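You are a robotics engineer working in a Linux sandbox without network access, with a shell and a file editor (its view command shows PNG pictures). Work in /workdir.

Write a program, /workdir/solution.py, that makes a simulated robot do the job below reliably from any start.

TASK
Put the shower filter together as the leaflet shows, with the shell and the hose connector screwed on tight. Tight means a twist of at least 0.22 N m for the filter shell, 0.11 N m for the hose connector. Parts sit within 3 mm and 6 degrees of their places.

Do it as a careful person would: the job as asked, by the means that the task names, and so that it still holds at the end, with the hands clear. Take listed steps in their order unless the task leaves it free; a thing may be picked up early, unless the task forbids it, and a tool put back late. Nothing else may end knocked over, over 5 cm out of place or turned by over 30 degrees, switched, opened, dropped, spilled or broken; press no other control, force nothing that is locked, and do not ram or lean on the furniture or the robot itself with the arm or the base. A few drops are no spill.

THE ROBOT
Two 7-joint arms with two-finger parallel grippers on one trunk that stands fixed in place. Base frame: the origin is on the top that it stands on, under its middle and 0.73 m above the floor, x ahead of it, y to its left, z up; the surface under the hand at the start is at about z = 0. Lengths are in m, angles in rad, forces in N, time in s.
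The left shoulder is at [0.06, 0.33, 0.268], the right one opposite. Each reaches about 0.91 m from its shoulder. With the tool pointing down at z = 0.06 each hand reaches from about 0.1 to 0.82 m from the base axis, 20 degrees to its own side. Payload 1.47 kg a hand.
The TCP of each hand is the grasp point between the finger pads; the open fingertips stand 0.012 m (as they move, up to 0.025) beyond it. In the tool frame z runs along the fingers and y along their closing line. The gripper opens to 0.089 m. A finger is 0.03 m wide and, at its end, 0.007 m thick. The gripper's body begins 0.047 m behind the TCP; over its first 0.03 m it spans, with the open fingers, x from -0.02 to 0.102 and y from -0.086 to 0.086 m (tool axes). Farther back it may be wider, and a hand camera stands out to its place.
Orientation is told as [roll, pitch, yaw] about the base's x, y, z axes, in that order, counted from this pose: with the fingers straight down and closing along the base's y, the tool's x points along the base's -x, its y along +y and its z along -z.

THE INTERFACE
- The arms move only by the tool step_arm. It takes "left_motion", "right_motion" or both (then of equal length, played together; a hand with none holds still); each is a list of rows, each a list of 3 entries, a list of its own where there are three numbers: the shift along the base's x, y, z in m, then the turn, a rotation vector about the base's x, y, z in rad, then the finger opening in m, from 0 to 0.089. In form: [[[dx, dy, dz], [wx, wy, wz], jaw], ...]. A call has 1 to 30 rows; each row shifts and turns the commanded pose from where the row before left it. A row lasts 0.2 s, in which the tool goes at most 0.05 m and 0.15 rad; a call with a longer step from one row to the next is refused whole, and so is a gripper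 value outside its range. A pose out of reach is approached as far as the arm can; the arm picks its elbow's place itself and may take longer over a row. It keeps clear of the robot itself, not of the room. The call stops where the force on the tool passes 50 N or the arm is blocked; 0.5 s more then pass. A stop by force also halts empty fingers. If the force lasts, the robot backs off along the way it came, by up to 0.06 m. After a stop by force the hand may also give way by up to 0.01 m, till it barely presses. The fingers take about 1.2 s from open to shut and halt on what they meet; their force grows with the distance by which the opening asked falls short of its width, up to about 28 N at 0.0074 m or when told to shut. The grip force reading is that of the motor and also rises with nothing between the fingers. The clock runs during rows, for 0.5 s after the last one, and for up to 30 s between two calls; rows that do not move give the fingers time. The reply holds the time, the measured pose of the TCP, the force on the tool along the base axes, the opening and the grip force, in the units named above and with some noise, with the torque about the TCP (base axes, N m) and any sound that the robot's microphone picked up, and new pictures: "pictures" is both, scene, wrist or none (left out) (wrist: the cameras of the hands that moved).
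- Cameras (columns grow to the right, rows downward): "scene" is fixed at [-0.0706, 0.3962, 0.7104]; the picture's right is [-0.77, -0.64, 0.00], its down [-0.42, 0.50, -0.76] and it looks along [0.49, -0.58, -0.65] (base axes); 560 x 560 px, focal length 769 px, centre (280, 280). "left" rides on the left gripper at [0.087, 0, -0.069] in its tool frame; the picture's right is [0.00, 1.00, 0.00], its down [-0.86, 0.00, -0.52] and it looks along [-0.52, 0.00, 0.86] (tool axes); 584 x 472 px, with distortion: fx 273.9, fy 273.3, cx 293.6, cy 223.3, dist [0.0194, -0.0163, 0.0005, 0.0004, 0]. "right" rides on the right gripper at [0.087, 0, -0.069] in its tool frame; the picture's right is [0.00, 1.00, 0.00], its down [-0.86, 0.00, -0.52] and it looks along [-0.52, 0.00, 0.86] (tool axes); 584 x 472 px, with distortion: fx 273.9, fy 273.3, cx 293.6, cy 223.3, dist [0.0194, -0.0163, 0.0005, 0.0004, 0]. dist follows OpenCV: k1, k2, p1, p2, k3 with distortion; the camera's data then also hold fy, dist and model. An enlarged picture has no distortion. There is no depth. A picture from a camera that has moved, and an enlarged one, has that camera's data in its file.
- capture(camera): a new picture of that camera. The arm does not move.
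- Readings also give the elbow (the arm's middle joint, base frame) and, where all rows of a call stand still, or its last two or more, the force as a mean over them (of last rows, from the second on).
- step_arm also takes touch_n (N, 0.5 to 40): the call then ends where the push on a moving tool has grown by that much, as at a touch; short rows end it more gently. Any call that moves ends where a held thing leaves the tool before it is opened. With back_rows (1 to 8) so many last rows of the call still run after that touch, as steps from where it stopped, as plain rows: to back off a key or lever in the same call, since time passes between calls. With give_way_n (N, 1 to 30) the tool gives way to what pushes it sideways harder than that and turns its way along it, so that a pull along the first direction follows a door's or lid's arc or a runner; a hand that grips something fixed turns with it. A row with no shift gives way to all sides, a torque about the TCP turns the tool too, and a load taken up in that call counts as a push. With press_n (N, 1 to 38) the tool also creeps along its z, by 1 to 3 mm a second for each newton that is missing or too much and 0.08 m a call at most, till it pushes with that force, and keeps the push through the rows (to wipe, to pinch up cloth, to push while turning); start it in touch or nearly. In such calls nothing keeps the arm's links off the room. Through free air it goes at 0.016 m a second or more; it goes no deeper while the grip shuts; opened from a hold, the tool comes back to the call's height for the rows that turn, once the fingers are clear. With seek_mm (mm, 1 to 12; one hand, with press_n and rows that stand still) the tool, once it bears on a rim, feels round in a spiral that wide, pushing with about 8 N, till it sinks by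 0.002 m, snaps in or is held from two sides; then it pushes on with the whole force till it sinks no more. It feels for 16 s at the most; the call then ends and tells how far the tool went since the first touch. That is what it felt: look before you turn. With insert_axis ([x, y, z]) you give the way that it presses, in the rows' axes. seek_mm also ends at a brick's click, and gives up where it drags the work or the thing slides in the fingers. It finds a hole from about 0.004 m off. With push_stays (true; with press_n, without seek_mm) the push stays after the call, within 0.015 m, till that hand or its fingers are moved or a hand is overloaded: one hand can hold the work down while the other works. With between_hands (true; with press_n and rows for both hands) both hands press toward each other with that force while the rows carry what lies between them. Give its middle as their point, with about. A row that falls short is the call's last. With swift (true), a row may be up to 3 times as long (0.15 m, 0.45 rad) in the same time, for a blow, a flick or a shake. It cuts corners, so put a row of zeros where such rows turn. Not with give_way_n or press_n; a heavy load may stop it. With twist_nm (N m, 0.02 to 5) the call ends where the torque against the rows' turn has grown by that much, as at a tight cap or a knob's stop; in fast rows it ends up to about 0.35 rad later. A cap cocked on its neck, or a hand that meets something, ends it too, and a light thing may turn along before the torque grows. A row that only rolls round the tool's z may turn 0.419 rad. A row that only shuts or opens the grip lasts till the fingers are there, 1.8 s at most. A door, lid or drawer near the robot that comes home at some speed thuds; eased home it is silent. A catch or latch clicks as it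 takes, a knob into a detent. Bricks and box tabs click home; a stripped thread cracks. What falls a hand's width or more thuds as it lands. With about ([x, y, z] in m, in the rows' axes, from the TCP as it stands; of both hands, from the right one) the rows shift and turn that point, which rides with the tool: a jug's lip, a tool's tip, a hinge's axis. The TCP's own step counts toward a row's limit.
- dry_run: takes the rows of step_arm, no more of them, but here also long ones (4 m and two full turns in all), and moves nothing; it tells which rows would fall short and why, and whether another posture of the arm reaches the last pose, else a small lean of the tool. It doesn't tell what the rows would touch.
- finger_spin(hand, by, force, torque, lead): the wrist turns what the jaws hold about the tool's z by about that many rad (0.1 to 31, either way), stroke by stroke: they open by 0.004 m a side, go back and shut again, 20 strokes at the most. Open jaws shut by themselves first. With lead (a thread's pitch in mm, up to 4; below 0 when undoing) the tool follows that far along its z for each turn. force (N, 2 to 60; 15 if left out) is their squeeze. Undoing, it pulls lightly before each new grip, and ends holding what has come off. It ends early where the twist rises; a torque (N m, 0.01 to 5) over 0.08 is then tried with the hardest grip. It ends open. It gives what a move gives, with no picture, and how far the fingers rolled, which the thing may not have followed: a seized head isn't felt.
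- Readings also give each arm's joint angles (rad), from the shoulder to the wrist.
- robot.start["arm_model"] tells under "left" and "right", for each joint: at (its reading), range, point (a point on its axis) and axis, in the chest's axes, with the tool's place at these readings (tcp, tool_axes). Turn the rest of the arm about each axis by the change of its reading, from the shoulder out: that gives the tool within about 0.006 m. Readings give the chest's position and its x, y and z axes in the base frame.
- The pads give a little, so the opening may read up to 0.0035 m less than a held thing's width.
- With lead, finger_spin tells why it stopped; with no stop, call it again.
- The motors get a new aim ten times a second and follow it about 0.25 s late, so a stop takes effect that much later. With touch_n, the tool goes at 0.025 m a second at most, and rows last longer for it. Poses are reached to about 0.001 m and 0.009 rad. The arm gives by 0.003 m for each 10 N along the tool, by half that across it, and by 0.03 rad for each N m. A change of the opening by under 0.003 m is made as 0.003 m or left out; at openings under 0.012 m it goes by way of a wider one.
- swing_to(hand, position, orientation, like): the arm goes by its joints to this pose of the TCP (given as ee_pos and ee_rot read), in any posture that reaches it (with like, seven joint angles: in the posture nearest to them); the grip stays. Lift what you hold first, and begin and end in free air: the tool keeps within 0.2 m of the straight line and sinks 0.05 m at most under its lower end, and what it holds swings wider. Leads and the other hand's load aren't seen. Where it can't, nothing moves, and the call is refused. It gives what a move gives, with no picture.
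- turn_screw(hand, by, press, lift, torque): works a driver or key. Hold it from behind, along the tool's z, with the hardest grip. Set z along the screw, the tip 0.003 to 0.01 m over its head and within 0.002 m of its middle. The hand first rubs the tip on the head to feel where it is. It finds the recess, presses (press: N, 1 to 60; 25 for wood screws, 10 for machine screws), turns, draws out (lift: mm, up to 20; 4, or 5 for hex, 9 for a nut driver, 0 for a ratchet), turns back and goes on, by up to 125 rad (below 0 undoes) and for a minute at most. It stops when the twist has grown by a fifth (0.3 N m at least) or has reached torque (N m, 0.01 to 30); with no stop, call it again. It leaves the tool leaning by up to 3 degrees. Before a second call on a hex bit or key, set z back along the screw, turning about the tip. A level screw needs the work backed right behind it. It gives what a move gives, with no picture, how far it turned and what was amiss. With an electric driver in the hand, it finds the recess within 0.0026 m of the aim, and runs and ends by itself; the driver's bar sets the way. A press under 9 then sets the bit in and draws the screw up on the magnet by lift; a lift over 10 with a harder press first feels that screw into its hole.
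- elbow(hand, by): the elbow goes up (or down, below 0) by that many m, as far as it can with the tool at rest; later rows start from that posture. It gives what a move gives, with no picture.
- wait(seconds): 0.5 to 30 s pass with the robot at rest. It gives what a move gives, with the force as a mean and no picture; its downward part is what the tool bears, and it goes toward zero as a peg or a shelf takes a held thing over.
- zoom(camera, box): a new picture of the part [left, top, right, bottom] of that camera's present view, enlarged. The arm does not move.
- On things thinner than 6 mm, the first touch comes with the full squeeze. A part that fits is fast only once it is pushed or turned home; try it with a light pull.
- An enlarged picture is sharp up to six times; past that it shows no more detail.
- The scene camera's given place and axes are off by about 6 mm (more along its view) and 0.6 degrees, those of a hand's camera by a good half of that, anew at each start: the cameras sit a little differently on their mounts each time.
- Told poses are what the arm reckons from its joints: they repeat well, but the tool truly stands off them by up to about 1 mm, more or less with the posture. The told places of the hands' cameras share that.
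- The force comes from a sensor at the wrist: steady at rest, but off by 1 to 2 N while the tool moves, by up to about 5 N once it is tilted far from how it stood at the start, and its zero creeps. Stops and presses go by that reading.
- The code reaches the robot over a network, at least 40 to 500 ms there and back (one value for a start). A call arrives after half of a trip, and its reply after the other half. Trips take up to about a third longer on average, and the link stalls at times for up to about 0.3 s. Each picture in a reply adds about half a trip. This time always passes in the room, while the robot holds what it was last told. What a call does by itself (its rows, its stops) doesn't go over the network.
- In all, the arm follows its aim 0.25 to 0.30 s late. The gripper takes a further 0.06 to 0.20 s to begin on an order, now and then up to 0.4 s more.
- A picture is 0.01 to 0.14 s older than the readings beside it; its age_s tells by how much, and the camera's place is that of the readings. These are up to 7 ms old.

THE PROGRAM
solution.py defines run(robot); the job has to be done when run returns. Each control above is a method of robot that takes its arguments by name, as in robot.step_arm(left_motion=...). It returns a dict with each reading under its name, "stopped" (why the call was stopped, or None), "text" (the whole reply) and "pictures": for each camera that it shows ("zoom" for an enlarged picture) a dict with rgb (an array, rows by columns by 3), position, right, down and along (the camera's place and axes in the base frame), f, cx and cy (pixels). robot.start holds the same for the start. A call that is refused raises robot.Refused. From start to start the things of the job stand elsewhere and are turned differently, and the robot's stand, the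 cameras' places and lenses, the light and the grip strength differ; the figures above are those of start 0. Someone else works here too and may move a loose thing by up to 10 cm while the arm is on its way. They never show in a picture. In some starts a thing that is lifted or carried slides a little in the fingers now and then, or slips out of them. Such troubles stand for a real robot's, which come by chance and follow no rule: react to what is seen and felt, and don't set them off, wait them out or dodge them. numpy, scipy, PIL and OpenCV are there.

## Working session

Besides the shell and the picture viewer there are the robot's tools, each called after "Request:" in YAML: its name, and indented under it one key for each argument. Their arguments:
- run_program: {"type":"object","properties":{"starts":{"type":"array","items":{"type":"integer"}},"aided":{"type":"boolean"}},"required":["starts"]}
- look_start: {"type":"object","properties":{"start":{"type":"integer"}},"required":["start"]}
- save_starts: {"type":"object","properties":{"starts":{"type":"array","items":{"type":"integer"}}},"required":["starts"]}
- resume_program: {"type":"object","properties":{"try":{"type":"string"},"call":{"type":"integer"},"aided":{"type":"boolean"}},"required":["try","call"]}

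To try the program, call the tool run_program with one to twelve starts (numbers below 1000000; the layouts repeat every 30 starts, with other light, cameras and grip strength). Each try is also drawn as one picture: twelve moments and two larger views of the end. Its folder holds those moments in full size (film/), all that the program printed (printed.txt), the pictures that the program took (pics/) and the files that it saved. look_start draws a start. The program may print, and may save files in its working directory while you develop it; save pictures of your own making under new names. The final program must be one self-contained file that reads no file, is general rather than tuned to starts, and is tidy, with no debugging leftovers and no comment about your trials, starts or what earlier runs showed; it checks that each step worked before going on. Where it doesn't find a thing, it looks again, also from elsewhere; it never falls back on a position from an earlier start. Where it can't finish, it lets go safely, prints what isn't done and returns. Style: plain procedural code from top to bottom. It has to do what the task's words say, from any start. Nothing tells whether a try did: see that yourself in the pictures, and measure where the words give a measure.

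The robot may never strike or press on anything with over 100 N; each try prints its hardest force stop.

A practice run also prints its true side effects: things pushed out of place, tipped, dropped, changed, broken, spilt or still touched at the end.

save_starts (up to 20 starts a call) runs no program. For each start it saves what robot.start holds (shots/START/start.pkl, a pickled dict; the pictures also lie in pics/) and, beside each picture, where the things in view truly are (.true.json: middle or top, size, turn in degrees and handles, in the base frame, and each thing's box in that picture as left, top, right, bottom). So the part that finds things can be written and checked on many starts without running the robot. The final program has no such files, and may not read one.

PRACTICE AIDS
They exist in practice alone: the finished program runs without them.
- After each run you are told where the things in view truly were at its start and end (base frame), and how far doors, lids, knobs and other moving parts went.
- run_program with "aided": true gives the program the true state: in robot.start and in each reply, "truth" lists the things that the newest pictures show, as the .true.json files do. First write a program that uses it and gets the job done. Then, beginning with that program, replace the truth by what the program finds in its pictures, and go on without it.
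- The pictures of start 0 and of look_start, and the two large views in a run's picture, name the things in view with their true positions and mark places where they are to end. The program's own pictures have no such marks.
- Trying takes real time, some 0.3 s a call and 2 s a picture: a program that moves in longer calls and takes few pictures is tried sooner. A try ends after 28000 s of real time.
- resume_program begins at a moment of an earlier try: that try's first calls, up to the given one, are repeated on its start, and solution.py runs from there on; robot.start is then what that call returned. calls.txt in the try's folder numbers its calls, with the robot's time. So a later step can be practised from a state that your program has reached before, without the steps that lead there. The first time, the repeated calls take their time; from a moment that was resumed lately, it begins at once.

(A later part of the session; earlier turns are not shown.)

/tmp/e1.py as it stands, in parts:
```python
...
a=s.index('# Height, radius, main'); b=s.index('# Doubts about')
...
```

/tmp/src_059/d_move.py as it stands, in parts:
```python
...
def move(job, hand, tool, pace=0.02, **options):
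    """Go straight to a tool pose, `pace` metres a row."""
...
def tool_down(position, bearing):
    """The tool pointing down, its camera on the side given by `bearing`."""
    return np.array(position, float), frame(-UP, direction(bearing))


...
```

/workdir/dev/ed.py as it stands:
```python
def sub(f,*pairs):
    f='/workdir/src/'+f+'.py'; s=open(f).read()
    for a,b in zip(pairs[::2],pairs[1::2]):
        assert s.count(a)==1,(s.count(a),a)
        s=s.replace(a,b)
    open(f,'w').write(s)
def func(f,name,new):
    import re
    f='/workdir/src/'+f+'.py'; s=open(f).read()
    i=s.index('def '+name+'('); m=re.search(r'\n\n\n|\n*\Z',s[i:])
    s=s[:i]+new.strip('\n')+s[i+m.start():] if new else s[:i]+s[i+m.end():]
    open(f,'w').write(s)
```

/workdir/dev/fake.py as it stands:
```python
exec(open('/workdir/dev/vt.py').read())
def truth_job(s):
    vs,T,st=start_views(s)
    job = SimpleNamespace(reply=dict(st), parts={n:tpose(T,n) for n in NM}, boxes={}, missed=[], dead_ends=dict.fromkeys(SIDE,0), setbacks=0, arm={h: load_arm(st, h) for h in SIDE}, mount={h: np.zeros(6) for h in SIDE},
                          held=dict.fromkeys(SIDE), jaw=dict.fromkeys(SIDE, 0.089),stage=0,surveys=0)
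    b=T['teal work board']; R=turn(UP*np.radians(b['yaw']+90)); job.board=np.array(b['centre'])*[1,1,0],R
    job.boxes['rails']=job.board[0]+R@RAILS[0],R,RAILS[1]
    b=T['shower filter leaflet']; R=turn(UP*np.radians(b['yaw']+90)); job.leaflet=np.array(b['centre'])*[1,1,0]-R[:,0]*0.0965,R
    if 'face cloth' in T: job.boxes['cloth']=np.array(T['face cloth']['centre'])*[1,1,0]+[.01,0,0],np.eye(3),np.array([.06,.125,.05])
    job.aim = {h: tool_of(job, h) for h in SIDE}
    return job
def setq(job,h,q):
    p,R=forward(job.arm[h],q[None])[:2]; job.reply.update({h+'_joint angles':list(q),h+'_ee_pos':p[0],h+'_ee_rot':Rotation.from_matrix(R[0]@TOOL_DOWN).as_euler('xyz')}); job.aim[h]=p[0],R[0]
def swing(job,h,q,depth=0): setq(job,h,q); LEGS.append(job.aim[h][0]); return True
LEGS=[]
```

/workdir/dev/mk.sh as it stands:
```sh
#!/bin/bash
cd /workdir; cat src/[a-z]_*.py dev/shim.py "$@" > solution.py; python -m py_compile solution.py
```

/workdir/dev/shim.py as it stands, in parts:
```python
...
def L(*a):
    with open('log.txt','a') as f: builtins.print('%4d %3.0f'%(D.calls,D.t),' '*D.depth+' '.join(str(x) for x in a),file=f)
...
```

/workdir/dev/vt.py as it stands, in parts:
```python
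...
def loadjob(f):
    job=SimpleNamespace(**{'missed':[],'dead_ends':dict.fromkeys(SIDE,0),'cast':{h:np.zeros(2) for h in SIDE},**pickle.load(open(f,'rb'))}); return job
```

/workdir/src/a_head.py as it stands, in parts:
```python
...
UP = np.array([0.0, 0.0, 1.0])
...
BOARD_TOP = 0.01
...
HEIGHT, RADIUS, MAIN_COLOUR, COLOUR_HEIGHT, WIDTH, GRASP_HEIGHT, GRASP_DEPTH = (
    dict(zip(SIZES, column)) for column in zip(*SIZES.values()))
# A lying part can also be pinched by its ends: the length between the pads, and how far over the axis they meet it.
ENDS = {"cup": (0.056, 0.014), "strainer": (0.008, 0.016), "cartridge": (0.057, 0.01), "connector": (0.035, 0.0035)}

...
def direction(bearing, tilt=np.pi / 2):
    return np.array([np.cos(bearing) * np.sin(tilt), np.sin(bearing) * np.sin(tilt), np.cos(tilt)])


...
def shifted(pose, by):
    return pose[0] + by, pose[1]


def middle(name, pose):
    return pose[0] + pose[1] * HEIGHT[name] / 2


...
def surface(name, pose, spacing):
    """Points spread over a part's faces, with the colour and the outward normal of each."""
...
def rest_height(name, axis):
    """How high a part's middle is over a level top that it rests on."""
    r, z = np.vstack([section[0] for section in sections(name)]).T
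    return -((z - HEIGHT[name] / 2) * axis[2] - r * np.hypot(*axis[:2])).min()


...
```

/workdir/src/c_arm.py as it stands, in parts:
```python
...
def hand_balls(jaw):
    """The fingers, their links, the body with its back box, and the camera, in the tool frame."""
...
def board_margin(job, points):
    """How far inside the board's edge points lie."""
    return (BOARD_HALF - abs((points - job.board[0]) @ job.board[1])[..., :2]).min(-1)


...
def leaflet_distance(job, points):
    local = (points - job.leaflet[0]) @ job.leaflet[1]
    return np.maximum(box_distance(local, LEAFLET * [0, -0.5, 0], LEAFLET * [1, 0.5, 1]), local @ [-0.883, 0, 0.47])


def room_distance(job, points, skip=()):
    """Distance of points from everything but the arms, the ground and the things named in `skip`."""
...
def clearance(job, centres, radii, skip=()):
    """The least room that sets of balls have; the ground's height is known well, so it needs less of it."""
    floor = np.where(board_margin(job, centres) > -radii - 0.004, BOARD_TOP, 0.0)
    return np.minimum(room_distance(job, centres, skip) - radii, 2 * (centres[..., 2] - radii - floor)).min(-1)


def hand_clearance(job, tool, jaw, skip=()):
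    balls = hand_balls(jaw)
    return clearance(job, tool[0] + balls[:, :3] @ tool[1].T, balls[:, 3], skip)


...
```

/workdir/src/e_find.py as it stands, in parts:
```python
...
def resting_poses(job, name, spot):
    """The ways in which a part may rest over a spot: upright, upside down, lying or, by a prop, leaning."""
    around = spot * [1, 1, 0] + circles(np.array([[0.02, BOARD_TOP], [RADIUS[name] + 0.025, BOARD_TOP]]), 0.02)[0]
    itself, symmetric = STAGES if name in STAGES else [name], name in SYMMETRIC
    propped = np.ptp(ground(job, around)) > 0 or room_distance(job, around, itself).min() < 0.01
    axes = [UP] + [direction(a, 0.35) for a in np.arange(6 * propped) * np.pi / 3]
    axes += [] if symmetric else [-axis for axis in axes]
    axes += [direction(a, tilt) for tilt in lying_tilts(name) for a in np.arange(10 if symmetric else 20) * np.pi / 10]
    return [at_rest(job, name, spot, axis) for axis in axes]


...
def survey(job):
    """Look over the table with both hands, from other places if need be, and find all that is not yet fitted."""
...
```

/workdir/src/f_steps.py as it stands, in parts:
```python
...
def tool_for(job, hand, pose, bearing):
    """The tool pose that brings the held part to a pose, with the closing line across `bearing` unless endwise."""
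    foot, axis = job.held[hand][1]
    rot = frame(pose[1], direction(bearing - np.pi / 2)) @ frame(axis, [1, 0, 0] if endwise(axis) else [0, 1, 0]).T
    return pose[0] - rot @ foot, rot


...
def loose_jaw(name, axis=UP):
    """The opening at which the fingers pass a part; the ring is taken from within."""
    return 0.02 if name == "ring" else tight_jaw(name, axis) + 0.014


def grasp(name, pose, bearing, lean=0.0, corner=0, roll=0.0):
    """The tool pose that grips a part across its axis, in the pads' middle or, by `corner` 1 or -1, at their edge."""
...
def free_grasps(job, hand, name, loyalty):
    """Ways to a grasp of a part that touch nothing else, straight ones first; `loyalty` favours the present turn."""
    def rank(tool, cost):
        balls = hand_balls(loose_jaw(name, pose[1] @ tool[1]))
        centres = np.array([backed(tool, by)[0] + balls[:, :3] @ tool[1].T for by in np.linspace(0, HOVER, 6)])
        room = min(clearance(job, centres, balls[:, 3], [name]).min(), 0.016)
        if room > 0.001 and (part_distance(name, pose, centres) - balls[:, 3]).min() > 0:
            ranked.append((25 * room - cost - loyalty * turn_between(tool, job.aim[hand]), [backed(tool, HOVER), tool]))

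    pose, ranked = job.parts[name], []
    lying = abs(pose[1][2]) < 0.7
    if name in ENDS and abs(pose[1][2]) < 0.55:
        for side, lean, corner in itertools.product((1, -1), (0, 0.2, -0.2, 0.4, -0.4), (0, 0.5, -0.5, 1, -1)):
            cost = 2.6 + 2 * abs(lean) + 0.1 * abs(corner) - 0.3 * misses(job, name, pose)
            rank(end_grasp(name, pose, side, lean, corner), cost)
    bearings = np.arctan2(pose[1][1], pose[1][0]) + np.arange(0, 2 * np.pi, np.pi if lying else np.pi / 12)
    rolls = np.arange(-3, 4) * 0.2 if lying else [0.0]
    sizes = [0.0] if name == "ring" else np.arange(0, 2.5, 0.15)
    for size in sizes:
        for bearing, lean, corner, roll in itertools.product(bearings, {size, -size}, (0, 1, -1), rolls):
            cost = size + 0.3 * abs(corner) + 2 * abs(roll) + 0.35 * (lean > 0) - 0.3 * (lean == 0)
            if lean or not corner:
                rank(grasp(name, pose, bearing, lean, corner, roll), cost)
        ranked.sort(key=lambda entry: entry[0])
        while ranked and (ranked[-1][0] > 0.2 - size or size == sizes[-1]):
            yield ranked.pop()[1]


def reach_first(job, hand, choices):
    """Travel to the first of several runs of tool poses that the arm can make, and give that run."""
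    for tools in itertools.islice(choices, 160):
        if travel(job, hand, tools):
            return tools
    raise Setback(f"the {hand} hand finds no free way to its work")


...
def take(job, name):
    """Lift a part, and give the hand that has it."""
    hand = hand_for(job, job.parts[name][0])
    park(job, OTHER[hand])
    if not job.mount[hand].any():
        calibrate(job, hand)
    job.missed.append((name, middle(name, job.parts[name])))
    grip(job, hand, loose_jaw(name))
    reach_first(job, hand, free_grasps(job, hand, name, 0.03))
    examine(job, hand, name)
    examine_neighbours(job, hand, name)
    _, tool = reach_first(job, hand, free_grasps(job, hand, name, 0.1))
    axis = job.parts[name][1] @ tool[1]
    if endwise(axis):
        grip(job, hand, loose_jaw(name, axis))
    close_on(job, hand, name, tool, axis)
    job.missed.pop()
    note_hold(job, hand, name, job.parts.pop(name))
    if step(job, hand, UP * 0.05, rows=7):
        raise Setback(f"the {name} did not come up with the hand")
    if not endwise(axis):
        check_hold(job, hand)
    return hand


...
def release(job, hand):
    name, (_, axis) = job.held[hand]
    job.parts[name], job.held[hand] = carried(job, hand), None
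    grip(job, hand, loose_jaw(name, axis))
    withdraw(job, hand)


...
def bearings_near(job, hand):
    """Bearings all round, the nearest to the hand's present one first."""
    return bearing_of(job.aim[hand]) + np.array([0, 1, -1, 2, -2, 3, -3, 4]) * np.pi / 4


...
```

```bash
cd /workdir && cat > dev/tipgap.py <<'E'
# practice state: each part is first laid in the gap between board and leaflet, to exercise the pick-up from there
_add_part=add_part; TIPPED=set()
def tip(job,name):
    if name in TIPPED: return
    rng=np.random.default_rng(int(abs(job.board[0][0])*1e6)+len(TIPPED)); hand=take(job,name); TIPPED.add(name)
    at,R=job.leaflet
    def ways():
        for i in range(3000):
            spot=at+R[:,1]*rng.uniform(-0.17,0.15); w=-board_margin(job,spot); spot=spot-R[:,0]*(w*0.45)
            b=rng.choice([-1,1])*np.pi/2+rng.normal()*0.12+np.arctan2(R[1,0],R[0,0]); axis=direction(b,0 if name=='ring' else rng.choice([-1.2,1.2]))
            if name=='ring': spot=spot-R[:,0]*0.01
            pose=spot+UP*(rest_height(name,axis)+0.015+i*0.00005)-axis*HEIGHT[name]/2,axis; tool=tool_for(job,hand,pose,b)
            if room_distance(job,surface(name,pose,0.01)[0]).min()>0.003 and hand_clearance(job,tool,loose_jaw(name))>0.002: yield [shifted(tool,UP*0.05),tool]
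    _,tool=reach_first(job,hand,ways()); move(job,hand,tool,0.005,touch_n=3); release(job,hand)
    L('STATE tipped',name); survey(job)
def add_part(job,name):
    tip(job,'cup'); tip(job,name); _add_part(job,name)
MOST_SETBACKS=24
def print(*a): L('PRINT',*a); (builtins.print(*a) if 'Trying' not in a[0] else None)
E
dev/mk.sh dev/tipgap.py
```

```text
(no output)
```

Request:
run_program:
  starts: [1,4,9,14,20,25]
  aided: true

```text
start 1: the program ran to its end; ended at 1662 s after 711 calls; force stops 0; side effects: none; picture: runs/062_start1/film.png
truly, at the start (base frame, m): filter cup middle [0.286, -0.003, 0.038], turned 12.0 degrees; strainer middle [0.137, 0.036, 0.035], turned -12.0 degrees; pleated cartridge middle [0.322, 0.176, 0.039], turned -94.0 degrees; sealing ring middle [0.203, -0.106, 0.02], turned -94.0 degrees; filter shell middle [0.362, -0.111, 0.045], turned 50.0 degrees; hose connector middle [0.357, 0.102, 0.028], turned 127.0 degrees; shower filter leaflet middle [0.551, 0.086, 0.133], turned -91.0 degrees; teal work board middle [0.267, 0.015, 0.009], turned -94.0 degrees; face cloth middle [0.412, 0.543, 0.018], its own corners [[0.47, 0.545, 0.003], [0.446, 0.441, 0.018], [0.392, 0.421, 0.029], [0.469, 0.659, 0.003]], 29% lying open
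truly, at the end (base frame, m): filter cup middle [0.223, 0.036, 0.038], turned -18.0 degrees; pleated cartridge middle [0.224, 0.037, 0.071], turned -150.0 degrees; sealing ring middle [0.426, 0.145, 0.01], turned 149.0 degrees; filter shell middle [0.324, -0.072, 0.045], turned 50.0 degrees; hose connector middle [0.377, -0.131, 0.023], turned -178.0 degrees; face cloth middle [0.412, 0.543, 0.018], its own corners [[0.47, 0.545, 0.003], [0.446, 0.441, 0.018], [0.392, 0.421, 0.029], [0.469, 0.659, 0.003]], 29% lying open
Not fitted: ring, shell, connector

start 4: the program ran to its end; ended at 1657 s after 687 calls; force stops 0; side effects: none; picture: runs/062_start4/film.png
truly, at the start (base frame, m): filter cup middle [0.322, 0.019, 0.038], turned 75.0 degrees; strainer middle [0.278, 0.204, 0.035], turned 157.0 degrees; pleated cartridge middle [0.412, -0.081, 0.039], turned 155.0 degrees; sealing ring middle [0.263, -0.14, 0.02], turned -90.0 degrees; filter shell middle [0.418, -0.159, 0.045], turned 170.0 degrees; hose connector middle [0.452, -0.019, 0.028], turned -162.0 degrees; shower filter leaflet middle [0.593, 0.001, 0.133], turned -89.0 degrees; teal work board middle [0.318, -0.014, 0.009], turned -90.0 degrees
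truly, at the end (base frame, m): filter cup middle [0.257, -0.014, 0.038], turned -163.0 degrees; strainer middle [0.257, -0.014, 0.059], turned -98.0 degrees; pleated cartridge middle [0.257, -0.014, 0.071], turned 49.0 degrees; sealing ring middle [0.466, 0.127, 0.01], turned 179.0 degrees; filter shell middle [0.418, -0.159, 0.045], turned 170.0 degrees; hose connector middle [0.452, -0.019, 0.028], turned -162.0 degrees; face cloth middle [0.462, 0.543, 0.018], its own corners [[0.52, 0.545, 0.003], [0.496, 0.441, 0.018], [0.442, 0.421, 0.029], [0.519, 0.659, 0.003]], 29% lying open
Not fitted: ring, shell, connector

start 9: the program ran to its end; ended at 1610 s after 735 calls; force stops 0; side effects: none; picture: runs/062_start9/film.png
truly, at the start (base frame, m): filter cup middle [0.239, -0.026, 0.038], turned -53.0 degrees; strainer middle [0.166, 0.149, 0.035], turned 130.0 degrees; pleated cartridge middle [0.385, 0.083, 0.039], turned 104.0 degrees; sealing ring middle [0.207, -0.13, 0.02], turned -87.0 degrees; filter shell middle [0.31, -0.135, 0.045], turned 100.0 degrees; hose connector middle [0.382, -0.015, 0.028], turned 51.0 degrees; shower filter leaflet middle [0.544, 0.013, 0.133], turned -91.0 degrees; teal work board middle [0.255, -0.002, 0.009], turned -87.0 degrees
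truly, at the end (base frame, m): filter cup middle [0.227, -0.002, 0.038], turned 115.0 degrees; pleated cartridge middle [0.227, -0.001, 0.071], turned 66.0 degrees; sealing ring middle [0.227, -0.002, 0.053], turned 160.0 degrees; filter shell middle [0.227, -0.002, 0.09], turned -61.0 degrees; hose connector middle [0.227, -0.002, 0.13], turned -23.0 degrees; face cloth middle [0.412, 0.543, 0.018], its own corners [[0.469, 0.545, 0.003], [0.446, 0.442, 0.018], [0.392, 0.421, 0.029], [0.469, 0.66, 0.003]], 29% lying open
The shell is tightened with 0.56 N m.
The connector is tightened with 0.31 N m.
The filter is put together.

start 14: the program ran to its end; ended at 1616 s after 734 calls; force stops 0; side effects: none; picture: runs/062_start14/film.png
truly, at the start (base frame, m): filter cup middle [0.319, 0.089, 0.038], turned 8.0 degrees; strainer middle [0.23, 0.002, 0.035], turned 43.0 degrees; pleated cartridge middle [0.45, 0.139, 0.039], turned 72.0 degrees; sealing ring middle [0.247, -0.137, 0.02], turned -93.0 degrees; filter shell middle [0.357, -0.184, 0.045], turned 18.0 degrees; hose connector middle [0.439, 0.05, 0.028], turned -65.0 degrees; shower filter leaflet middle [0.595, -0.046, 0.133], turned -91.0 degrees; teal work board middle [0.309, -0.015, 0.009], turned -93.0 degrees; face cloth middle [0.462, 0.493, 0.018], its own corners [[0.52, 0.495, 0.003], [0.496, 0.391, 0.018], [0.442, 0.371, 0.029], [0.519, 0.609, 0.003]], 29% lying open
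truly, at the end (base frame, m): filter cup middle [0.254, -0.011, 0.038], turned -81.0 degrees; pleated cartridge middle [0.255, -0.01, 0.072], turned -20.0 degrees; sealing ring middle [0.254, -0.011, 0.053], turned 20.0 degrees; filter shell middle [0.254, -0.011, 0.09], turned 66.0 degrees; hose connector middle [0.254, -0.011, 0.13], turned 42.0 degrees; face cloth middle [0.462, 0.493, 0.018], its own corners [[0.52, 0.495, 0.003], [0.496, 0.391, 0.018], [0.442, 0.371, 0.029], [0.519, 0.609, 0.003]], 29% lying open
The shell is tightened with 0.40 N m.
The connector is tightened with 0.25 N m.
The filter is put together.

start 20: the program ran to its end; ended at 1262 s after 626 calls; force stops 0; side effects: none; picture: runs/062_start20/film.png
truly, at the start (base frame, m): filter cup middle [0.319, -0.098, 0.038], turned 89.0 degrees; strainer middle [0.192, 0.103, 0.035], turned 159.0 degrees; pleated cartridge middle [0.351, 0.128, 0.039], turned 103.0 degrees; sealing ring middle [0.236, -0.199, 0.02], turned -90.0 degrees; filter shell middle [0.378, -0.003, 0.045], turned 24.0 degrees; hose connector middle [0.412, 0.122, 0.028], turned -69.0 degrees; teal work board middle [0.291, -0.074, 0.009], turned -90.0 degrees; shower filter leaflet middle [0.589, -0.057, 0.133], turned -90.0 degrees; face cloth middle [0.462, 0.493, 0.018], its own corners [[0.52, 0.495, 0.003], [0.496, 0.391, 0.018], [0.442, 0.371, 0.029], [0.519, 0.609, 0.003]], 29% lying open
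truly, at the end (base frame, m): filter cup middle [0.233, -0.055, 0.038], turned 118.0 degrees; pleated cartridge middle [0.233, -0.054, 0.071], turned 164.0 degrees; sealing ring middle [0.233, -0.054, 0.053], turned 71.0 degrees; filter shell middle [0.233, -0.055, 0.09], turned -127.0 degrees; hose connector middle [0.233, -0.055, 0.13], turned 176.0 degrees; face cloth middle [0.462, 0.493, 0.018], its own corners [[0.52, 0.495, 0.003], [0.496, 0.391, 0.018], [0.442, 0.371, 0.029], [0.519, 0.609, 0.003]], 29% lying open
The shell is tightened with 0.40 N m.
The connector is tightened with 0.24 N m.
The filter is put together.

start 25: the program ran to its end; ended at 2186 s after 968 calls; force stops 0; side effects: none; picture: runs/062_start25/film.png
truly, at the start (base frame, m): filter cup middle [0.252, -0.088, 0.038], turned -179.0 degrees; strainer middle [0.181, -0.006, 0.035], turned 65.0 degrees; pleated cartridge middle [0.387, 0.118, 0.039], turned -146.0 degrees; sealing ring middle [0.209, -0.166, 0.02], turned -92.0 degrees; filter shell middle [0.333, -0.255, 0.045], turned 35.0 degrees; hose connector middle [0.376, -0.049, 0.028], turned 127.0 degrees; shower filter leaflet middle [0.54, -0.002, 0.133], turned -90.0 degrees; teal work board middle [0.269, -0.043, 0.009], turned -92.0 degrees
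truly, at the end (base frame, m): filter cup middle [0.218, -0.039, 0.038], turned 83.0 degrees; pleated cartridge middle [0.219, -0.039, 0.071], turned 17.0 degrees; sealing ring middle [0.41, -0.114, 0.011], turned -178.0 degrees; filter shell middle [0.333, -0.255, 0.045], turned 35.0 degrees; hose connector middle [0.306, -0.103, 0.028], turned -160.0 degrees; face cloth middle [0.412, 0.493, 0.018], its own corners [[0.47, 0.495, 0.003], [0.446, 0.391, 0.018], [0.392, 0.371, 0.029], [0.469, 0.609, 0.003]], 29% lying open
Not fitted: ring, shell, connector
```

```bash
cd /workdir && for s in 1 4 9 14 20 25; do echo "== $s"; grep -E "PRINT|STATE" runs/062_start$s/log.txt | cut -c1-130 | awk '{k=$0; sub(/^ *[0-9]+ +[0-9]+ +/,"",k); if(c[k]++<3) print}'; done
```

```text
== 1
  33  74 PRINT Trying again: the cup did not come up with the hand.
  62 151 STATE tipped cup
  87 220 STATE tipped strainer
 198 430 STATE tipped cartridge
 282 594 STATE tipped ring
 301 638 PRINT Trying again: the right arm was stopped on its way (stopped (right hand): the held thing left the tool; the command
 315 679 PRINT Trying again: the right hand finds no free way to its work.
 329 723 PRINT Trying again: the left hand finds no free way to its work.
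 343 757 PRINT Trying again: the right hand finds no free way to its work.
 369 814 PRINT Trying again: the right hand finds no free way to its work.
 395 877 PRINT Trying again: the left hand finds no free way to its work.
 437 996 PRINT Trying again: the left hand finds no free way to its work.
 711 1662 PRINT Not fitted: ring, shell, connector
== 4
  40  92 STATE tipped cup
  76 176 STATE tipped strainer
  96 240 PRINT Trying again: the fingers did not close on the cup.
 186 433 STATE tipped cartridge
 266 610 STATE tipped ring
 276 644 PRINT Trying again: the right hand finds no free way to its work.
 290 678 PRINT Trying again: the right hand finds no free way to its work.
 304 716 PRINT Trying again: the left hand finds no free way to its work.
 318 754 PRINT Trying again: the right hand finds no free way to its work.
 370 874 PRINT Trying again: the left hand finds no free way to its work.
 412 992 PRINT Trying again: the left hand finds no free way to its work.
 687 1657 PRINT Not fitted: ring, shell, connector
== 9
  31  64 PRINT Trying again: the cup is not where it was seen.
  61 133 STATE tipped cup
  86 200 STATE tipped strainer
 106 262 PRINT Trying again: the fingers did not close on the cup.
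 142 340 PRINT Trying again: the fingers did not close on the cup.
 228 503 STATE tipped cartridge
 312 666 STATE tipped ring
 400 834 STATE tipped shell
 513 1116   PRINT The shell is tightened with 0.56 N m.
 535 1161 STATE tipped connector
 553 1202 PRINT Trying again: the fingers met something on their way to the connector.
 574 1260 PRINT Trying again: the fingers met something on their way to the connector.
 592 1314 PRINT Trying again: the connector is not where it was seen.
 711 1574   PRINT The connector is tightened with 0.31 N m.
 735 1610 PRINT The filter is put together.
== 14
  42  91 STATE tipped cup
  67 158 STATE tipped strainer
 135 296 PRINT Trying again: the cartridge did not come up with the hand.
 167 362 STATE tipped cartridge
 190 425 PRINT Trying again: the cartridge did not come up with the hand.
 267 604 PRINT Trying again: the left arm was stopped on its way (stopped (left hand): the held thing left the tool; the commanded
 352 763 STATE tipped ring
 422 898 STATE tipped shell
 533 1181   PRINT The shell is tightened with 0.40 N m.
 557 1228 STATE tipped connector
 714 1574   PRINT The connector is tightened with 0.25 N m.
 734 1616 PRINT The filter is put together.
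== 20
  40  77 STATE tipped cup
  68 142 STATE tipped strainer
 149 288 STATE tipped cartridge
 236 447 STATE tipped ring
 339 629 STATE tipped shell
 443 889   PRINT The shell is tightened with 0.40 N m.
 469 930 STATE tipped connector
 605 1228   PRINT The connector is tightened with 0.24 N m.
 626 1262 PRINT The filter is put together.
== 25
  38  85 STATE tipped cup
  63 155 STATE tipped strainer
  94 236 PRINT Trying again: the strainer is not where it was seen.
 120 305 PRINT Trying again: the fingers did not close on the strainer.
 219 493 STATE tipped cartridge
 305 676 STATE tipped ring
 328 735 PRINT Trying again: the right hand finds no free way to its work.
 354 801 PRINT Trying again: the right hand finds no free way to its work.
 380 863 PRINT Trying again: the left hand finds no free way to its work.
 406 923 PRINT Trying again: the right hand finds no free way to its work.
 486 1097 PRINT Trying again: the left hand finds no free way to its work.
 567 1288 PRINT Trying again: the left hand finds no free way to its work.
 968 2186 PRINT Not fitted: ring, shell, connector
```

```bash
cd /workdir && f(){ echo "== $1"; W=190 dev/lg 062_start$1 $2 $3 | grep -E "SEE|FOUND ($4)|touch|g2|PRINT|HELD" ; }; f 1 270 316 ring; f 4 260 277 ring; f 25 300 329 ring;  f 4 76 97 cup; f 9 86 143 cup
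```

```text
== 1
 270 572 SEE shell 0.00 1 [324.4 -72.0 10.0] tilt 0.0 err[0.4 -0.0 -0.5] t0
 272 578 .step_ r touch=4 [202.8 -106.3 43.3] [-2.62] F[0.1 0.0 0.1] M[-0.01 0.02 0.01] w20.4 g0 ring[203 -106 20] y-94 t0 cup[223 36 38] y-18 t0
 277 583 HELD ring 0.64 [201.2 -106.9 66.5] tilt 2.2 err[-1.7 -0.9 -0.5] t0 d[-1.8 -0.4 0.5] was [202.9 -106.4 67.0] tilt 0.1 err[-0.1 -0.4 -0.0] t0
 280 591 .step_ r touch=3 [428.0 145.0 40.6] [1.64] F[0.1 -0.1 -0.1] M[0.01 0.01 0.01] w34.8 g0 ring[428 145 18] y150 t0 cup[223 36 38] y-18 t0
 290 603 FOUND ring [424.5 145.7 8.7] tilt 17.5 err[-0.6 0.6 1.5] t14
 294 626 SEE connector 0.51 1 [356.5 102.2 10.0] tilt 0.0 err[-0.5 0.2 -0.5] t0
 295 626 SEE ring 0.82 1 [425.2 145.9 7.1] tilt 13.9 err[-0.1 0.8 0.0] t14
 297 632 .step_ r touch=4 [356.3 102.3 37.2] [-3.14] F[0.5 0.3 0.0] M[-0.05 0.08 0.01] w44.4 g0 ring[426 145 10] y149 t14 cup[223 36 38] y-18 t0
 298 634 .step_ r [356.3 102.2 37.1] [0.01 0.00 -3.14] F[0.3 -0.1 0.0] M[-0.04 0.08 0.01] w29.6 g26 ring[426 145 10] y149 t14 cup[223 36 38] y-18 t0
 299 636 .step_ r [355.7 101.8 86.9] [0.01 0.00 -3.14] F[-0.1 0.0 -0.8] M[-0.03 0.00 0.01] w29.6 g26 ring[426 145 10] y149 t14 cup[223 36 38] y-18 t0
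 300 636 HELD connector 0.52 [355.9 101.8 60.9] tilt 0.7 err[0.1 -0.1 0.4] t0 d[-0.0 0.0 -1.1] was [355.9 101.8 59.8] tilt 0.0 err[-0.1 -0.2 -0.7] t0
 301 638 .swing r [379.6 -145.0 99.9] [0.02 0.01 3.12] F[0.2 -2.5 -3.2] M[0.24 0.05 0.00] w0.0 g20 ring[426 145 10] y149 t14 cup[223 36 38] y-18 t0 stopped: the held thing left the tool
 301 638 PRINT Trying again: the right arm was stopped on its way (stopped: the held thing left the tool; the commanded pose is now the measured one).
 313 650 FOUND ring [424.7 144.6 9.3] tilt 18.7 err[-0.7 0.4 2.1] t14
 315 679 PRINT Trying again: the right hand finds no free way to its work.
== 4
 262 600 HELD ring 0.73 [264.2 -140.0 65.7] tilt 2.0 err[1.1 -1.0 -1.3] t1 d[-1.2 -0.3 0.8] was [263.0 -139.7 66.5] tilt 0.0 err[-0.0 -0.7 -0.5] t1
 264 606 .step_ r touch=3 [467.0 127.2 41.9] [-1.57] F[-0.7 0.2 0.3] M[-0.03 -0.10 0.00] w34.4 g0 ring[467 128 19] y180 t1 cup[257 -14 38] y-163 t0
 274 618 FOUND ring [466.3 124.9 2.4] tilt 5.2 err[0.4 -1.9 -4.6] t14
 276 644 PRINT Trying again: the right hand finds no free way to its work.
== 25
 300 664 HELD ring 0.76 [210.5 -166.5 66.0] tilt 1.1 err[1.5 0.4 -2.0] t0 d[-1.8 -0.3 1.2] was [208.7 -166.2 67.2] tilt 0.0 err[-0.3 0.8 -0.8] t0
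 303 672 .step_ r touch=3 [410.0 -114.5 40.0] [-1.50] F[0.2 0.2 0.2] M[-0.02 0.02 0.01] w34.3 g0 ring[410 -114 18] y-178 t0 cup[218 -39 38] y83 t0
 313 684 FOUND ring [409.3 -114.4 2.5] tilt 5.4 err[-0.7 -0.7 -5.5] t17
 317 710 SEE connector 0.53 1 [376.1 -49.5 10.0] tilt 0.0 err[0.1 -0.5 -0.5] t0
 318 710 SEE ring 0.61 1 [407.2 -115.2 1.9] tilt 12.1 err[-2.3 -0.8 -6.1] t17
 320 716 .step_ r touch=4 [376.1 -49.7 36.8] [2.62] F[-0.1 0.2 0.1] M[-0.03 -0.03 0.01] w44.0 g0 ring[410 -114 11] y-178 t17 cup[218 -39 38] y83 t0
 321 718 .step_ r [376.1 -49.5 36.9] [2.62] F[-0.4 0.0 0.6] M[-0.04 -0.04 0.01] w29.7 g28 ring[410 -114 11] y-178 t17 cup[218 -39 38] y83 t0
 322 720 .step_ r [375.7 -49.5 86.9] [2.62] F[-0.2 -0.1 -0.5] M[0.01 -0.03 0.00] w29.7 g28 ring[410 -114 11] y-178 t17 cup[218 -39 38] y83 t0
 323 720 HELD connector 0.61 [375.5 -49.7 60.4] tilt 0.6 err[-0.4 0.2 0.9] t0 d[-0.1 0.1 -0.4] was [375.6 -49.7 60.0] tilt 0.5 err[-0.3 0.4 0.5] t0
 324 723 .swing r [306.3 -103.6 86.4] [2.62] F[0.1 0.4 -0.4] M[-0.05 0.01 0.00] w29.7 g28 ring[410 -114 11] y-178 t17 cup[218 -39 38] y83 t0
 325 730 .step_ r touch=2.5 [306.6 -102.8 36.8] [2.62] F[-0.1 0.2 0.8] M[-0.04 -0.02 0.02] w29.7 g28 ring[410 -114 11] y-178 t17 cup[218 -39 38] y83 t0 row 27: TOUCH
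 328 735 PRINT Trying again: the right hand finds no free way to its work.
== 4
 84 187 FOUND cup [484.5 10.9 20.5] tilt 68.9 err[1.3 -0.7 0.6] t69
 88 223 SEE cup 0.65 1 [483.4 11.4 20.2] tilt 68.2 err[0.3 -0.3 0.6] t69
 91 227 SEE cup 0.66 2 [483.1 11.2 20.3] tilt 68.3 err[0.2 -0.5 0.7] t69
 92 227 SEE cartridge 0.76 1 [411.6 -81.7 10.0] tilt 0.0 err[-0.4 -0.7 -0.0] t0
 92 227 SEE connector 0.64 1 [451.4 -19.2 10.0] tilt 0.0 err[-0.6 -0.2 -0.5] t0
 92 227 SEE strainer 0.18 1 [482.7 96.9 1.8] tilt 5.4 err[4.1 -4.4 -6.3] t34
 95 237 .step_ r touch=4 [478.5 31.3 59.2] [0.23] F[-0.2 0.3 0.3] M[-0.04 -0.03 0.00] w69.5 g0 stra[477 103 33] y-125 t34 cup[477 37 30] y-163 t69
 96 240 .step_ r [478.7 31.4 58.9] [0.23] F[2.2 -0.9 0.4] M[-0.04 -0.10 0.00] w22.8 g25 stra[477 108 33] y-122 t32 cup[475 50 36] y-157 t23
 96 240 PRINT Trying again: the fingers did not close on the cup.
== 9
 94 211 FOUND cup [428.5 12.2 20.0] tilt 67.9 err[-0.4 0.3 0.5] t69
 98 247 SEE cup 0.65 1 [428.9 11.9 20.0] tilt 67.6 err[-0.2 0.1 0.6] t69
 101 251 SEE cup 0.64 2 [428.4 12.2 20.4] tilt 67.8 err[-0.7 0.3 1.0] t69
 102 251 SEE cartridge 0.66 1 [384.8 83.7 10.0] tilt 0.0 err[-0.2 0.7 -0.0] t0
 102 251 SEE strainer 0.69 1 [422.8 -120.9 3.9] tilt 11.5 err[0.3 -1.0 -0.6] t12
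 102 251 SEE connector 0.45 1 [381.2 -16.5 11.7] tilt 6.5 err[-0.7 0.3 1.1] t0
 105 260 .step_ r touch=4 [426.3 -8.4 58.8] [-0.08] F[0.5 -0.2 0.3] M[0.03 0.07 0.00] w70.1 g0 stra[427 -122 29] y-110 t12 cup[427 -14 30] y12 t69
 106 262 .step_ r [426.6 -8.3 59.2] [-0.08] F[0.3 0.3 0.4] M[0.03 0.03 -0.01] w52.0 g27 stra[427 -122 29] y-110 t12 cup[426 -16 30] y11 t68
 106 262 PRINT Trying again: the fingers did not close on the cup.
 118 277 FOUND cup [428.3 9.9 20.1] tilt 68.0 err[-0.6 0.0 0.6] t69
 121 307 SEE shell 0.86 1 [312.6 -135.9 10.0] tilt 0.0 err[2.6 -0.9 -0.5] t0
 123 309 SEE shell 0.76 1 [312.7 -138.3 10.0] tilt 0.0 err[2.7 -3.3 -0.5] t0
 125 312 SEE shell 0.82 1 [309.3 -137.1 10.0] tilt 0.0 err[-0.7 -2.1 -0.5] t0
 127 314 SEE shell 0.72 1 [307.2 -136.4 10.0] tilt 0.0 err[-2.8 -1.4 -0.5] t0
 129 317 SEE shell 0.82 1 [308.5 -132.5 10.0] tilt 0.0 err[-1.5 2.5 -0.5] t0
 131 319 SEE shell 0.81 1 [308.0 -133.1 10.0] tilt 0.0 err[-2.0 1.9 -0.5] t0
 134 324 SEE cup 0.66 1 [428.5 9.1 20.0] tilt 68.0 err[-0.5 -0.8 0.5] t69
 137 328 SEE cup 0.67 2 [428.2 9.4 20.5] tilt 68.3 err[-0.8 -0.5 0.8] t69
 138 328 SEE cartridge 0.66 1 [384.9 83.6 10.0] tilt 0.0 err[-0.1 0.6 -0.0] t0
 138 328 SEE strainer 0.72 1 [423.0 -121.4 4.0] tilt 11.2 err[0.4 -1.3 -0.4] t12
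 138 328 SEE connector 0.45 1 [381.4 -16.9 11.8] tilt 7.0 err[-0.7 -0.1 1.2] t0
 141 337 .step_ l touch=4 [426.5 -11.0 58.8] [-0.08] F[-0.2 0.8 0.3] M[-0.12 -0.04 0.01] w70.1 g0 stra[427 -122 29] y-110 t12 cup[427 -16 30] y11 t69
 142 340 .step_ l [426.3 -10.9 59.1] [-0.08] F[-0.1 0.9 0.7] M[-0.07 -0.01 0.01] w52.0 g27 stra[427 -122 29] y-110 t12 cup[426 -18 30] y10 t68
 142 340 PRINT Trying again: the fingers did not close on the cup.
```

```bash
cd /workdir && f(){ echo "== $1"; W=175 dev/lg 062_start$1 $2 $3 | grep -E "(SEE|FOUND) ($4)|touch|g2|PRINT|HELD" ; }; f 9 535 625 connector; f 25 85 150 strainer; f 14 167 191 cartr
```

```text
== 9
 544 1171 FOUND connector [428.1 168.8 17.8] tilt 104.4 err[0.4 -2.5 0.5] t109
 548 1193 SEE connector 0.37 1 [427.4 170.0 19.4] tilt 110.0 err[-0.4 -0.7 0.4] t109
 551 1196 SEE connector 0.39 2 [427.5 170.0 19.5] tilt 109.4 err[-0.4 -0.7 0.7] t109
 553 1202 .step_ l touch=4 [421.2 147.5 32.0] [-0.00 0.71 -1.87] F[0.1 0.1 0.4] M[-0.06 0.03 0.03] w44.4 g0 conn[423 155 13] y144 t109 cup[227 3 38] y-66 t0 row 14: TOUCH
 553 1202 PRINT Trying again: the fingers met something on their way to the connector.
 565 1216 FOUND connector [428.4 169.4 18.8] tilt 108.1 err[0.7 -1.6 0.3] t109
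 569 1250 SEE connector 0.45 1 [427.0 169.9 18.8] tilt 107.8 err[-0.8 -1.0 0.4] t109
 572 1254 SEE connector 0.45 2 [427.0 170.0 19.7] tilt 109.6 err[-0.6 -0.8 0.8] t109
 574 1260 .step_ l touch=4 [420.7 149.4 29.2] [0.00 0.71 -1.85] F[-0.1 -0.3 0.1] M[0.02 0.02 0.02] w44.4 g0 conn[423 155 13] y144 t109 cup[227 3 38] y-66 t0 row 14: TOUCH
 574 1260 PRINT Trying again: the fingers met something on their way to the connector.
 586 1275 FOUND connector [222.9 6.8 112.6] tilt 0.7 err[-199.9 -148.3 117.1] t109
 589 1310 SEE connector 0.12 1 [226.6 -5.0 113.0] tilt 4.7 err[-197.4 -161.1 117.5] t109
 592 1314 SEE connector 0.17 2 [235.8 -11.2 114.5] tilt 4.6 err[-188.6 -166.1 118.9] t109
 592 1314 PRINT Trying again: the connector is not where it was seen.
 604 1327 FOUND connector [428.0 169.3 18.2] tilt 106.5 err[0.4 -1.8 0.2] t109
 608 1358 SEE connector 0.46 1 [426.9 170.1 19.3] tilt 109.5 err[-0.9 -0.7 0.5] t109
 608 1358 SEE connector 0.47 1 [426.8 170.0 19.5] tilt 109.6 err[-0.9 -0.8 0.6] t109
 610 1364 .step_ l touch=4 [420.6 150.2 28.6] [0.00 0.72 -1.86] F[0.0 -0.1 0.0] M[0.00 0.01 0.02] w43.9 g0 conn[423 155 13] y144 t109 cup[227 3 38] y-66 t0
 611 1366 .step_ l [420.3 150.0 28.8] [0.00 0.72 -1.86] F[0.1 0.0 0.1] M[0.05 0.01 0.02] w29.5 g27 conn[422 155 13] y142 t109 cup[227 3 38] y-66 t0
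 612 1368 .step_ l [419.9 149.7 78.6] [0.00 0.72 -1.86] F[-0.1 0.0 -0.4] M[-0.03 0.01 -0.01] w29.5 g28 conn[422 155 63] y142 t109 cup[227 3 38] y-66 t0
 613 1368 HELD connector 0.48 [425.6 169.7 67.2] tilt 107.6 err[-1.0 -1.3 -1.1] t109 d[-1.6 -0.8 1.4] was [426.4 169.7 69.3] tilt 109.6 err[-0.3 -1.1 0.4] t109
 614 1370 .swing l [390.1 83.9 81.6] [-0.37 0.20 -2.03] F[-0.2 -0.2 -0.2] M[0.03 -0.05 -0.02] w29.5 g28 conn[384 84 66] y168 t81 cup[227 3 38] y-66 t0
 615 1372 .swing l [358.4 17.5 84.0] [-0.34 -0.36 -2.02] F[-0.3 -0.3 -0.4] M[0.09 -0.06 -0.02] w29.5 g28 conn[349 10 73] y-178 t49 cup[227 3 38] y-66 t0
 616 1373 .swing l [327.8 -48.2 87.5] [0.01 -0.76 -2.10] F[-0.4 0.0 -0.3] M[0.05 -0.08 0.04] w29.5 g28 conn[321 -61 80] y-162 t24 cup[227 3 38] y-66 t0
 617 1379 .step_ l touch=2.5 [328.1 -49.0 39.0] [0.01 -0.76 -2.10] F[-0.5 0.0 1.4] M[0.07 -0.04 0.03] w29.5 g27 conn[321 -61 32] y-162 t24 cup[227 3 38] y-66 t0
 620 1382 SEE connector 0.61 1 [323.5 -58.4 10.0] tilt 0.0 err[-1.5 -3.4 -0.5] t0
== 25
 91 232 SEE strainer 0.14 1 [439.1 105.6 9.5] tilt 25.1 err[7.1 5.8 -3.9] t44
 94 236 SEE strainer 0.18 2 [438.6 106.6 10.1] tilt 27.4 err[5.7 6.3 -3.7] t44
 94 236 PRINT Trying again: the strainer is not where it was seen.
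 109 255 FOUND strainer [429.5 110.8 8.3] tilt 22.4 err[6.6 10.7 -4.5] t44
 113 288 SEE strainer 0.14 1 [439.0 105.2 1.5] tilt 6.0 err[10.5 13.5 -9.7] t44
 116 292 SEE strainer 0.25 2 [437.8 106.3 7.6] tilt 20.1 err[3.4 13.4 -4.9] t44
 119 303 .step_ r touch=4 [419.9 100.9 63.7] [-0.24 0.10 2.62] F[-0.4 0.2 -0.3] M[-0.02 -0.07 -0.02] w26.4 g0 stra[421 69 26] y144 t82 cup[218 -40 38] y83 t0
 120 305 .step_ r [419.6 101.0 63.9] [-0.24 0.10 2.62] F[0.0 -0.1 0.0] M[0.01 -0.04 -0.01] w0.0 g20 stra[425 90 33] y119 t39 cup[218 -40 38] y83 t0
 120 305 PRINT Trying again: the fingers did not close on the strainer.
 132 318 FOUND strainer [428.0 97.9 10.1] tilt 27.2 err[-8.4 2.2 0.3] t31
 148 366 SEE strainer 0.69 1 [437.2 95.9 11.1] tilt 30.4 err[-0.4 -0.4 0.6] t31
== 14
 178 375 FOUND cartridge [463.1 -201.8 23.1] tilt 90.8 err[-0.1 -0.6 0.7] t90
 182 410 SEE cartridge 0.70 1 [476.7 -144.6 23.6] tilt 91.5 err[0.3 0.1 0.9] t90
 185 414 SEE cartridge 0.66 2 [464.2 -200.9 21.8] tilt 88.4 err[0.6 0.3 0.6] t90
 188 421 .step_ r touch=4 [469.9 -157.8 43.8] [-0.25 0.63 1.20] F[-2.4 1.1 2.1] M[-0.11 -0.15 0.03] w58.1 g0 cart[470 -173 22] y167 t90 cup[247 -14 38] y133 t0
 189 423 .step_ r [469.9 -158.5 42.7] [-0.25 0.63 1.19] F[-0.7 0.2 -0.1] M[-0.12 -0.07 0.03] w42.9 g26 cart[470 -173 22] y167 t90 cup[247 -14 38] y133 t0
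 190 425 PRINT Trying again: the cartridge did not come up with the hand.
```

```bash
cd /workdir && python - <<'E'
exec(open('/workdir/dev/ed.py').read())
sub('a_head','"cup": (0.056, 0.014)','"cup": (0.054, 0.008)')
sub('c_arm','''    floor = np.where(board_margin(job, centres) > -radii - 0.004, BOARD_TOP, 0.0)
    return np.minimum(room_distance(job, centres, skip) - radii, 2 * (centres[..., 2] - radii - floor)).min(-1)
''','''    board = np.hypot(np.maximum(-board_margin(job, centres) - 0.004, 0), np.maximum(centres[..., 2] - BOARD_TOP, 0))
    floor = np.minimum(centres[..., 2], board)
    return np.minimum(room_distance(job, centres, skip) - radii, 2 * (floor - radii)).min(-1)
''')
sub('e_find','''    axes = [UP] + [direction(a, 0.35) for a in np.arange(6 * propped) * np.pi / 3]
''','''    leans = (0.3, 0.7) if name in ("strainer", "ring") else (0.35,)
    axes = [UP] + [direction(a, lean) for lean in leans for a in np.arange(6 * propped) * np.pi / 3]
''')
sub('f_steps','''def reach_first(''','''def lookouts(job, hand, name):
    """Places from which a hand can look down on a part."""
    tools = [tool_down(middle(name, job.parts[name]) + UP * 0.11 - direction(bearing) * 0.03, bearing)
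             for bearing in bearings_near(job, hand)]
    return [[tool] for tool in tools if hand_clearance(job, tool, loose_jaw(name)) > 0.015]


def reach_first(''')
sub('f_steps','''    reach_first(job, hand, free_grasps(job, hand, name, 0.03))
''','''    reach_first(job, hand, itertools.chain(free_grasps(job, hand, name, 0.03), lookouts(job, hand, name)))
''')
E
cat > /tmp/t.py <<'E'
exec(open('/workdir/dev/fake.py').read())
for s,c,t in ((1,[0.426,0.145,0.010],14),(4,[0.466,0.127,0.010],14),(25,[0.410,-0.114,0.0112],17)):
    f=sorted(glob.glob(f'runs/062_start{s}/job_*_take.pkl'),key=lambda f:int(f.split('job_')[1].split('_')[0]))[-1]
    job=loadjob(f); ax=job.board[1]@direction(0,np.radians(t)); 
    tj=truth_job(s); print('board err',(job.board[0]-tj.board[0])*1000,'leaflet',(job.leaflet[0]-tj.leaflet[0])*1000, 'margin',board_margin(job,np.array(c)),board_margin(tj,np.array(c)),leaflet_distance(job,np.array(c)))
    for dz in (-0.001,0,0.001):
        pose=job.parts['ring']=np.array(c)-ax*0.003+UP*dz,ax
        print(s,dz,len(list(free_grasps(job,'right','ring',0))),len(lookouts(job,'right','ring')))
    balls=hand_balls(0.02)
    for b in np.arange(12)*np.pi/6:
        tool=grasp('ring',pose,b); cc=tool[0]-UP*0.001+balls[:,:3]@tool[1].T
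        print('%.0f/%.1f'%((room_distance(job,cc,['ring'])-balls[:,3]).min()*1000,clearance(job,cc,balls[:,3],['ring'])*1000),end=' ')
    print()
E
python /tmp/t.py
```

```text
board err [ 0.85 -1.93  0.  ] leaflet [-0.01 -0.68  0.  ] margin -0.009288630176916002 -0.009544342404575717 0.02986550000000002
1 -0.001 0 8
1 0 0 8
1 0.001 1 8
-53/-53.1 -44/-43.8 -10/-10.3 -18/-17.7 -10/-10.0 -1/-1.2 -2/-1.8 -1/-1.1 -10/-10.3 -18/-17.7 -11/-11.3 -44/-44.3 
board err [-1.5  0.5  0. ] leaflet [-3.01  3.68  0.  ] margin -0.009499991893768323 -0.008000000000000007 0.028982499999999974
4 -0.001 0 8
4 0 0 8
4 0.001 0 8
-54/-54.0 -45/-45.0 -11/-11.4 -19/-18.6 -11/-11.1 -2/-2.1 -3/-2.7 -2/-2.1 -11/-11.1 -19/-18.6 -12/-11.7 -45/-45.0 
board err [-5.77  1.5   0.  ] leaflet [-7.  2.  0.] margin -0.009502775324401358 -0.0033919708755700273 0.028663500000000022
25 -0.001 0 8
25 0 0 8
25 0.001 0 8
-61/-60.8 -52/-51.8 -18/-18.1 -23/-23.2 -15/-15.2 -9/-8.5 -9/-9.0 -8/-8.4 -16/-15.5 -23/-23.2 -19/-18.8 -52/-52.1 
```

```bash
cd /workdir && python - <<'E'
exec(open('/workdir/dev/ed.py').read())
sub('f_steps','sizes = [0.0] if name == "ring" else','sizes = [0.0, 0.055, 0.11] if name == "ring" else')
E
python /tmp/t.py | grep -v "/"; (timeout 500 python dev/tfetch.py 0 25 > /tmp/g1.txt & timeout 500 python dev/tfetch.py 25 50 > /tmp/g2.txt; wait); cat /tmp/g1.txt /tmp/g2.txt | grep -c " ok "; grep FAIL /tmp/g[12].txt; head -20 dev/texam.py; head -30 dev/tsurvey.py
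```

```text
board err [ 0.85 -1.93  0.  ] leaflet [-0.01 -0.68  0.  ] margin -0.009288630176916002 -0.009544342404575717 0.02986550000000002
1 -0.001 0 8
1 0 0 8
1 0.001 7 8
board err [-1.5  0.5  0. ] leaflet [-3.01  3.68  0.  ] margin -0.009499991893768323 -0.008000000000000007 0.028982499999999974
4 -0.001 0 8
4 0 0 8
4 0.001 5 8
board err [-5.77  1.5   0.  ] leaflet [-7.  2.  0.] margin -0.009502775324401358 -0.0033919708755700273 0.028663500000000022
25 -0.001 0 8
25 0 3 8
25 0.001 6 8
49
/tmp/g2.txt:39 29 cup [257.  26.  40.] ax48/1.6 FAIL fingers did not close on t fingers did not close on t 5s
# texam.py k n runs: redo two-view examinations of parts that do not stand
exec(open('dev/vt.py').read())
import os
i=0
for d in sys.argv[3:]:
    g={}
    for f in sorted(glob.glob(d+'/v*.pkl')):
        b=os.path.basename(f)[:-4].split('_')
        if b[2] not in('survey','held'): g.setdefault((int(b[0][1:]),' '.join(b[2:])),[]).append(f)
    jobs=sorted((int(f.split('job_')[1].split('_')[0]),f) for f in glob.glob(d+'/job_*.pkl')); job=loadjob(jobs[-1][1])
    for (c,n),fs in g.items():
        if len(fs)!=2: continue
        T=pickle.load(open(fs[1],'rb'))['truth'][NM[n.split()[0]]]
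        if T['tilt']<30: continue
        i+=1
        if i%int(sys.argv[2])!=int(sys.argv[1]): continue
        views=[loadv(f) for f in fs]; job.parts=dict(views[0]['others']); job.held=dict.fromkeys(SIDE)
        r,p=refine(job,n,resting_poses(job,n,np.array(T['centre'])+[0.006,-0.004,0]),views,0.027)
        print(d[5:],c,n,'%.2f'%r,'t%.0f/%d'%(np.degrees(angle(p[1],UP)),T['tilt']),(middle(n.split()[0],p)-T['centre'])*1000,flush=True)
# tsurvey.py run...: redo every survey station of runs offline and compare with the truth
exec(open('dev/vt.py').read())
import re,os
for d in sys.argv[1:]:
    groups={}
    for f in sorted(glob.glob(d+'/v*survey.pkl'),key=lambda f:int(f.split('_')[-2])): groups.setdefault(int(os.path.basename(f)[1:5]),[]).append(f)
    jobs=sorted((int(f.split('job_')[1].split('_')[0]),f) for f in glob.glob(d+'/job_*.pkl'))
    for c,fs in list(groups.items())[:int(os.environ.get("N",99))]:
        job=loadjob([f for n,f in jobs+[(9999,jobs[-1][1])] if n>=c][0]); M={}; job.parts={}
        views=[loadv(f) for f in fs]
        for v in views: v['mount']=M.setdefault(v['tool'][0][1]>0,v['mount'])
        for a,b in zip(views[::2],views[1::2]): b['cast']=a['cast']; balance([a,b])
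        G=[]; t=time.process_time(); found=find_parts(job,views,G); T=views[-1]['truth']; out=[]
        for n in [STAGES[job.stage]]+ORDER[job.stage:]:
            b=n.split()[0]
            if n not in found: out.append(n+' MISSING'); continue
            if NM[b] not in T: continue
            e=np.linalg.norm(middle(b,found[n])-T[NM[b]]['centre'])*1000; tl=np.degrees(angle(found[n][1],UP))
            r=[g[0] for g in G if g[1] is found[n]][0]
            fg=[g for g in G if g[2]==n and np.linalg.norm(middle(n,g[1])-middle(n,found[n]))>0.04 and all(apart((n,g[1]),b) for b in found.items() if b[0]!=n)]
            fg=max(fg+[(0,)],key=lambda g:g[0])
            if fg[0]>0.4*r: out.append('%s r%.2f rival %.2f %s'%(n,r,fg[0],fg[1][0]*1000))
            if e>9 or abs(tl-T[NM[b]]['tilt'])>12: out.append('%s r%.2f e%.0f t%.0f/%d'%(n,r,e,tl,T[NM[b]]['tilt']))
        print(d[5:],c,'stage',job.stage,*[v['cast'] for v in views[::2]],'%.0fs'%(time.process_time()-t),'; '.join(out),flush=True)
```

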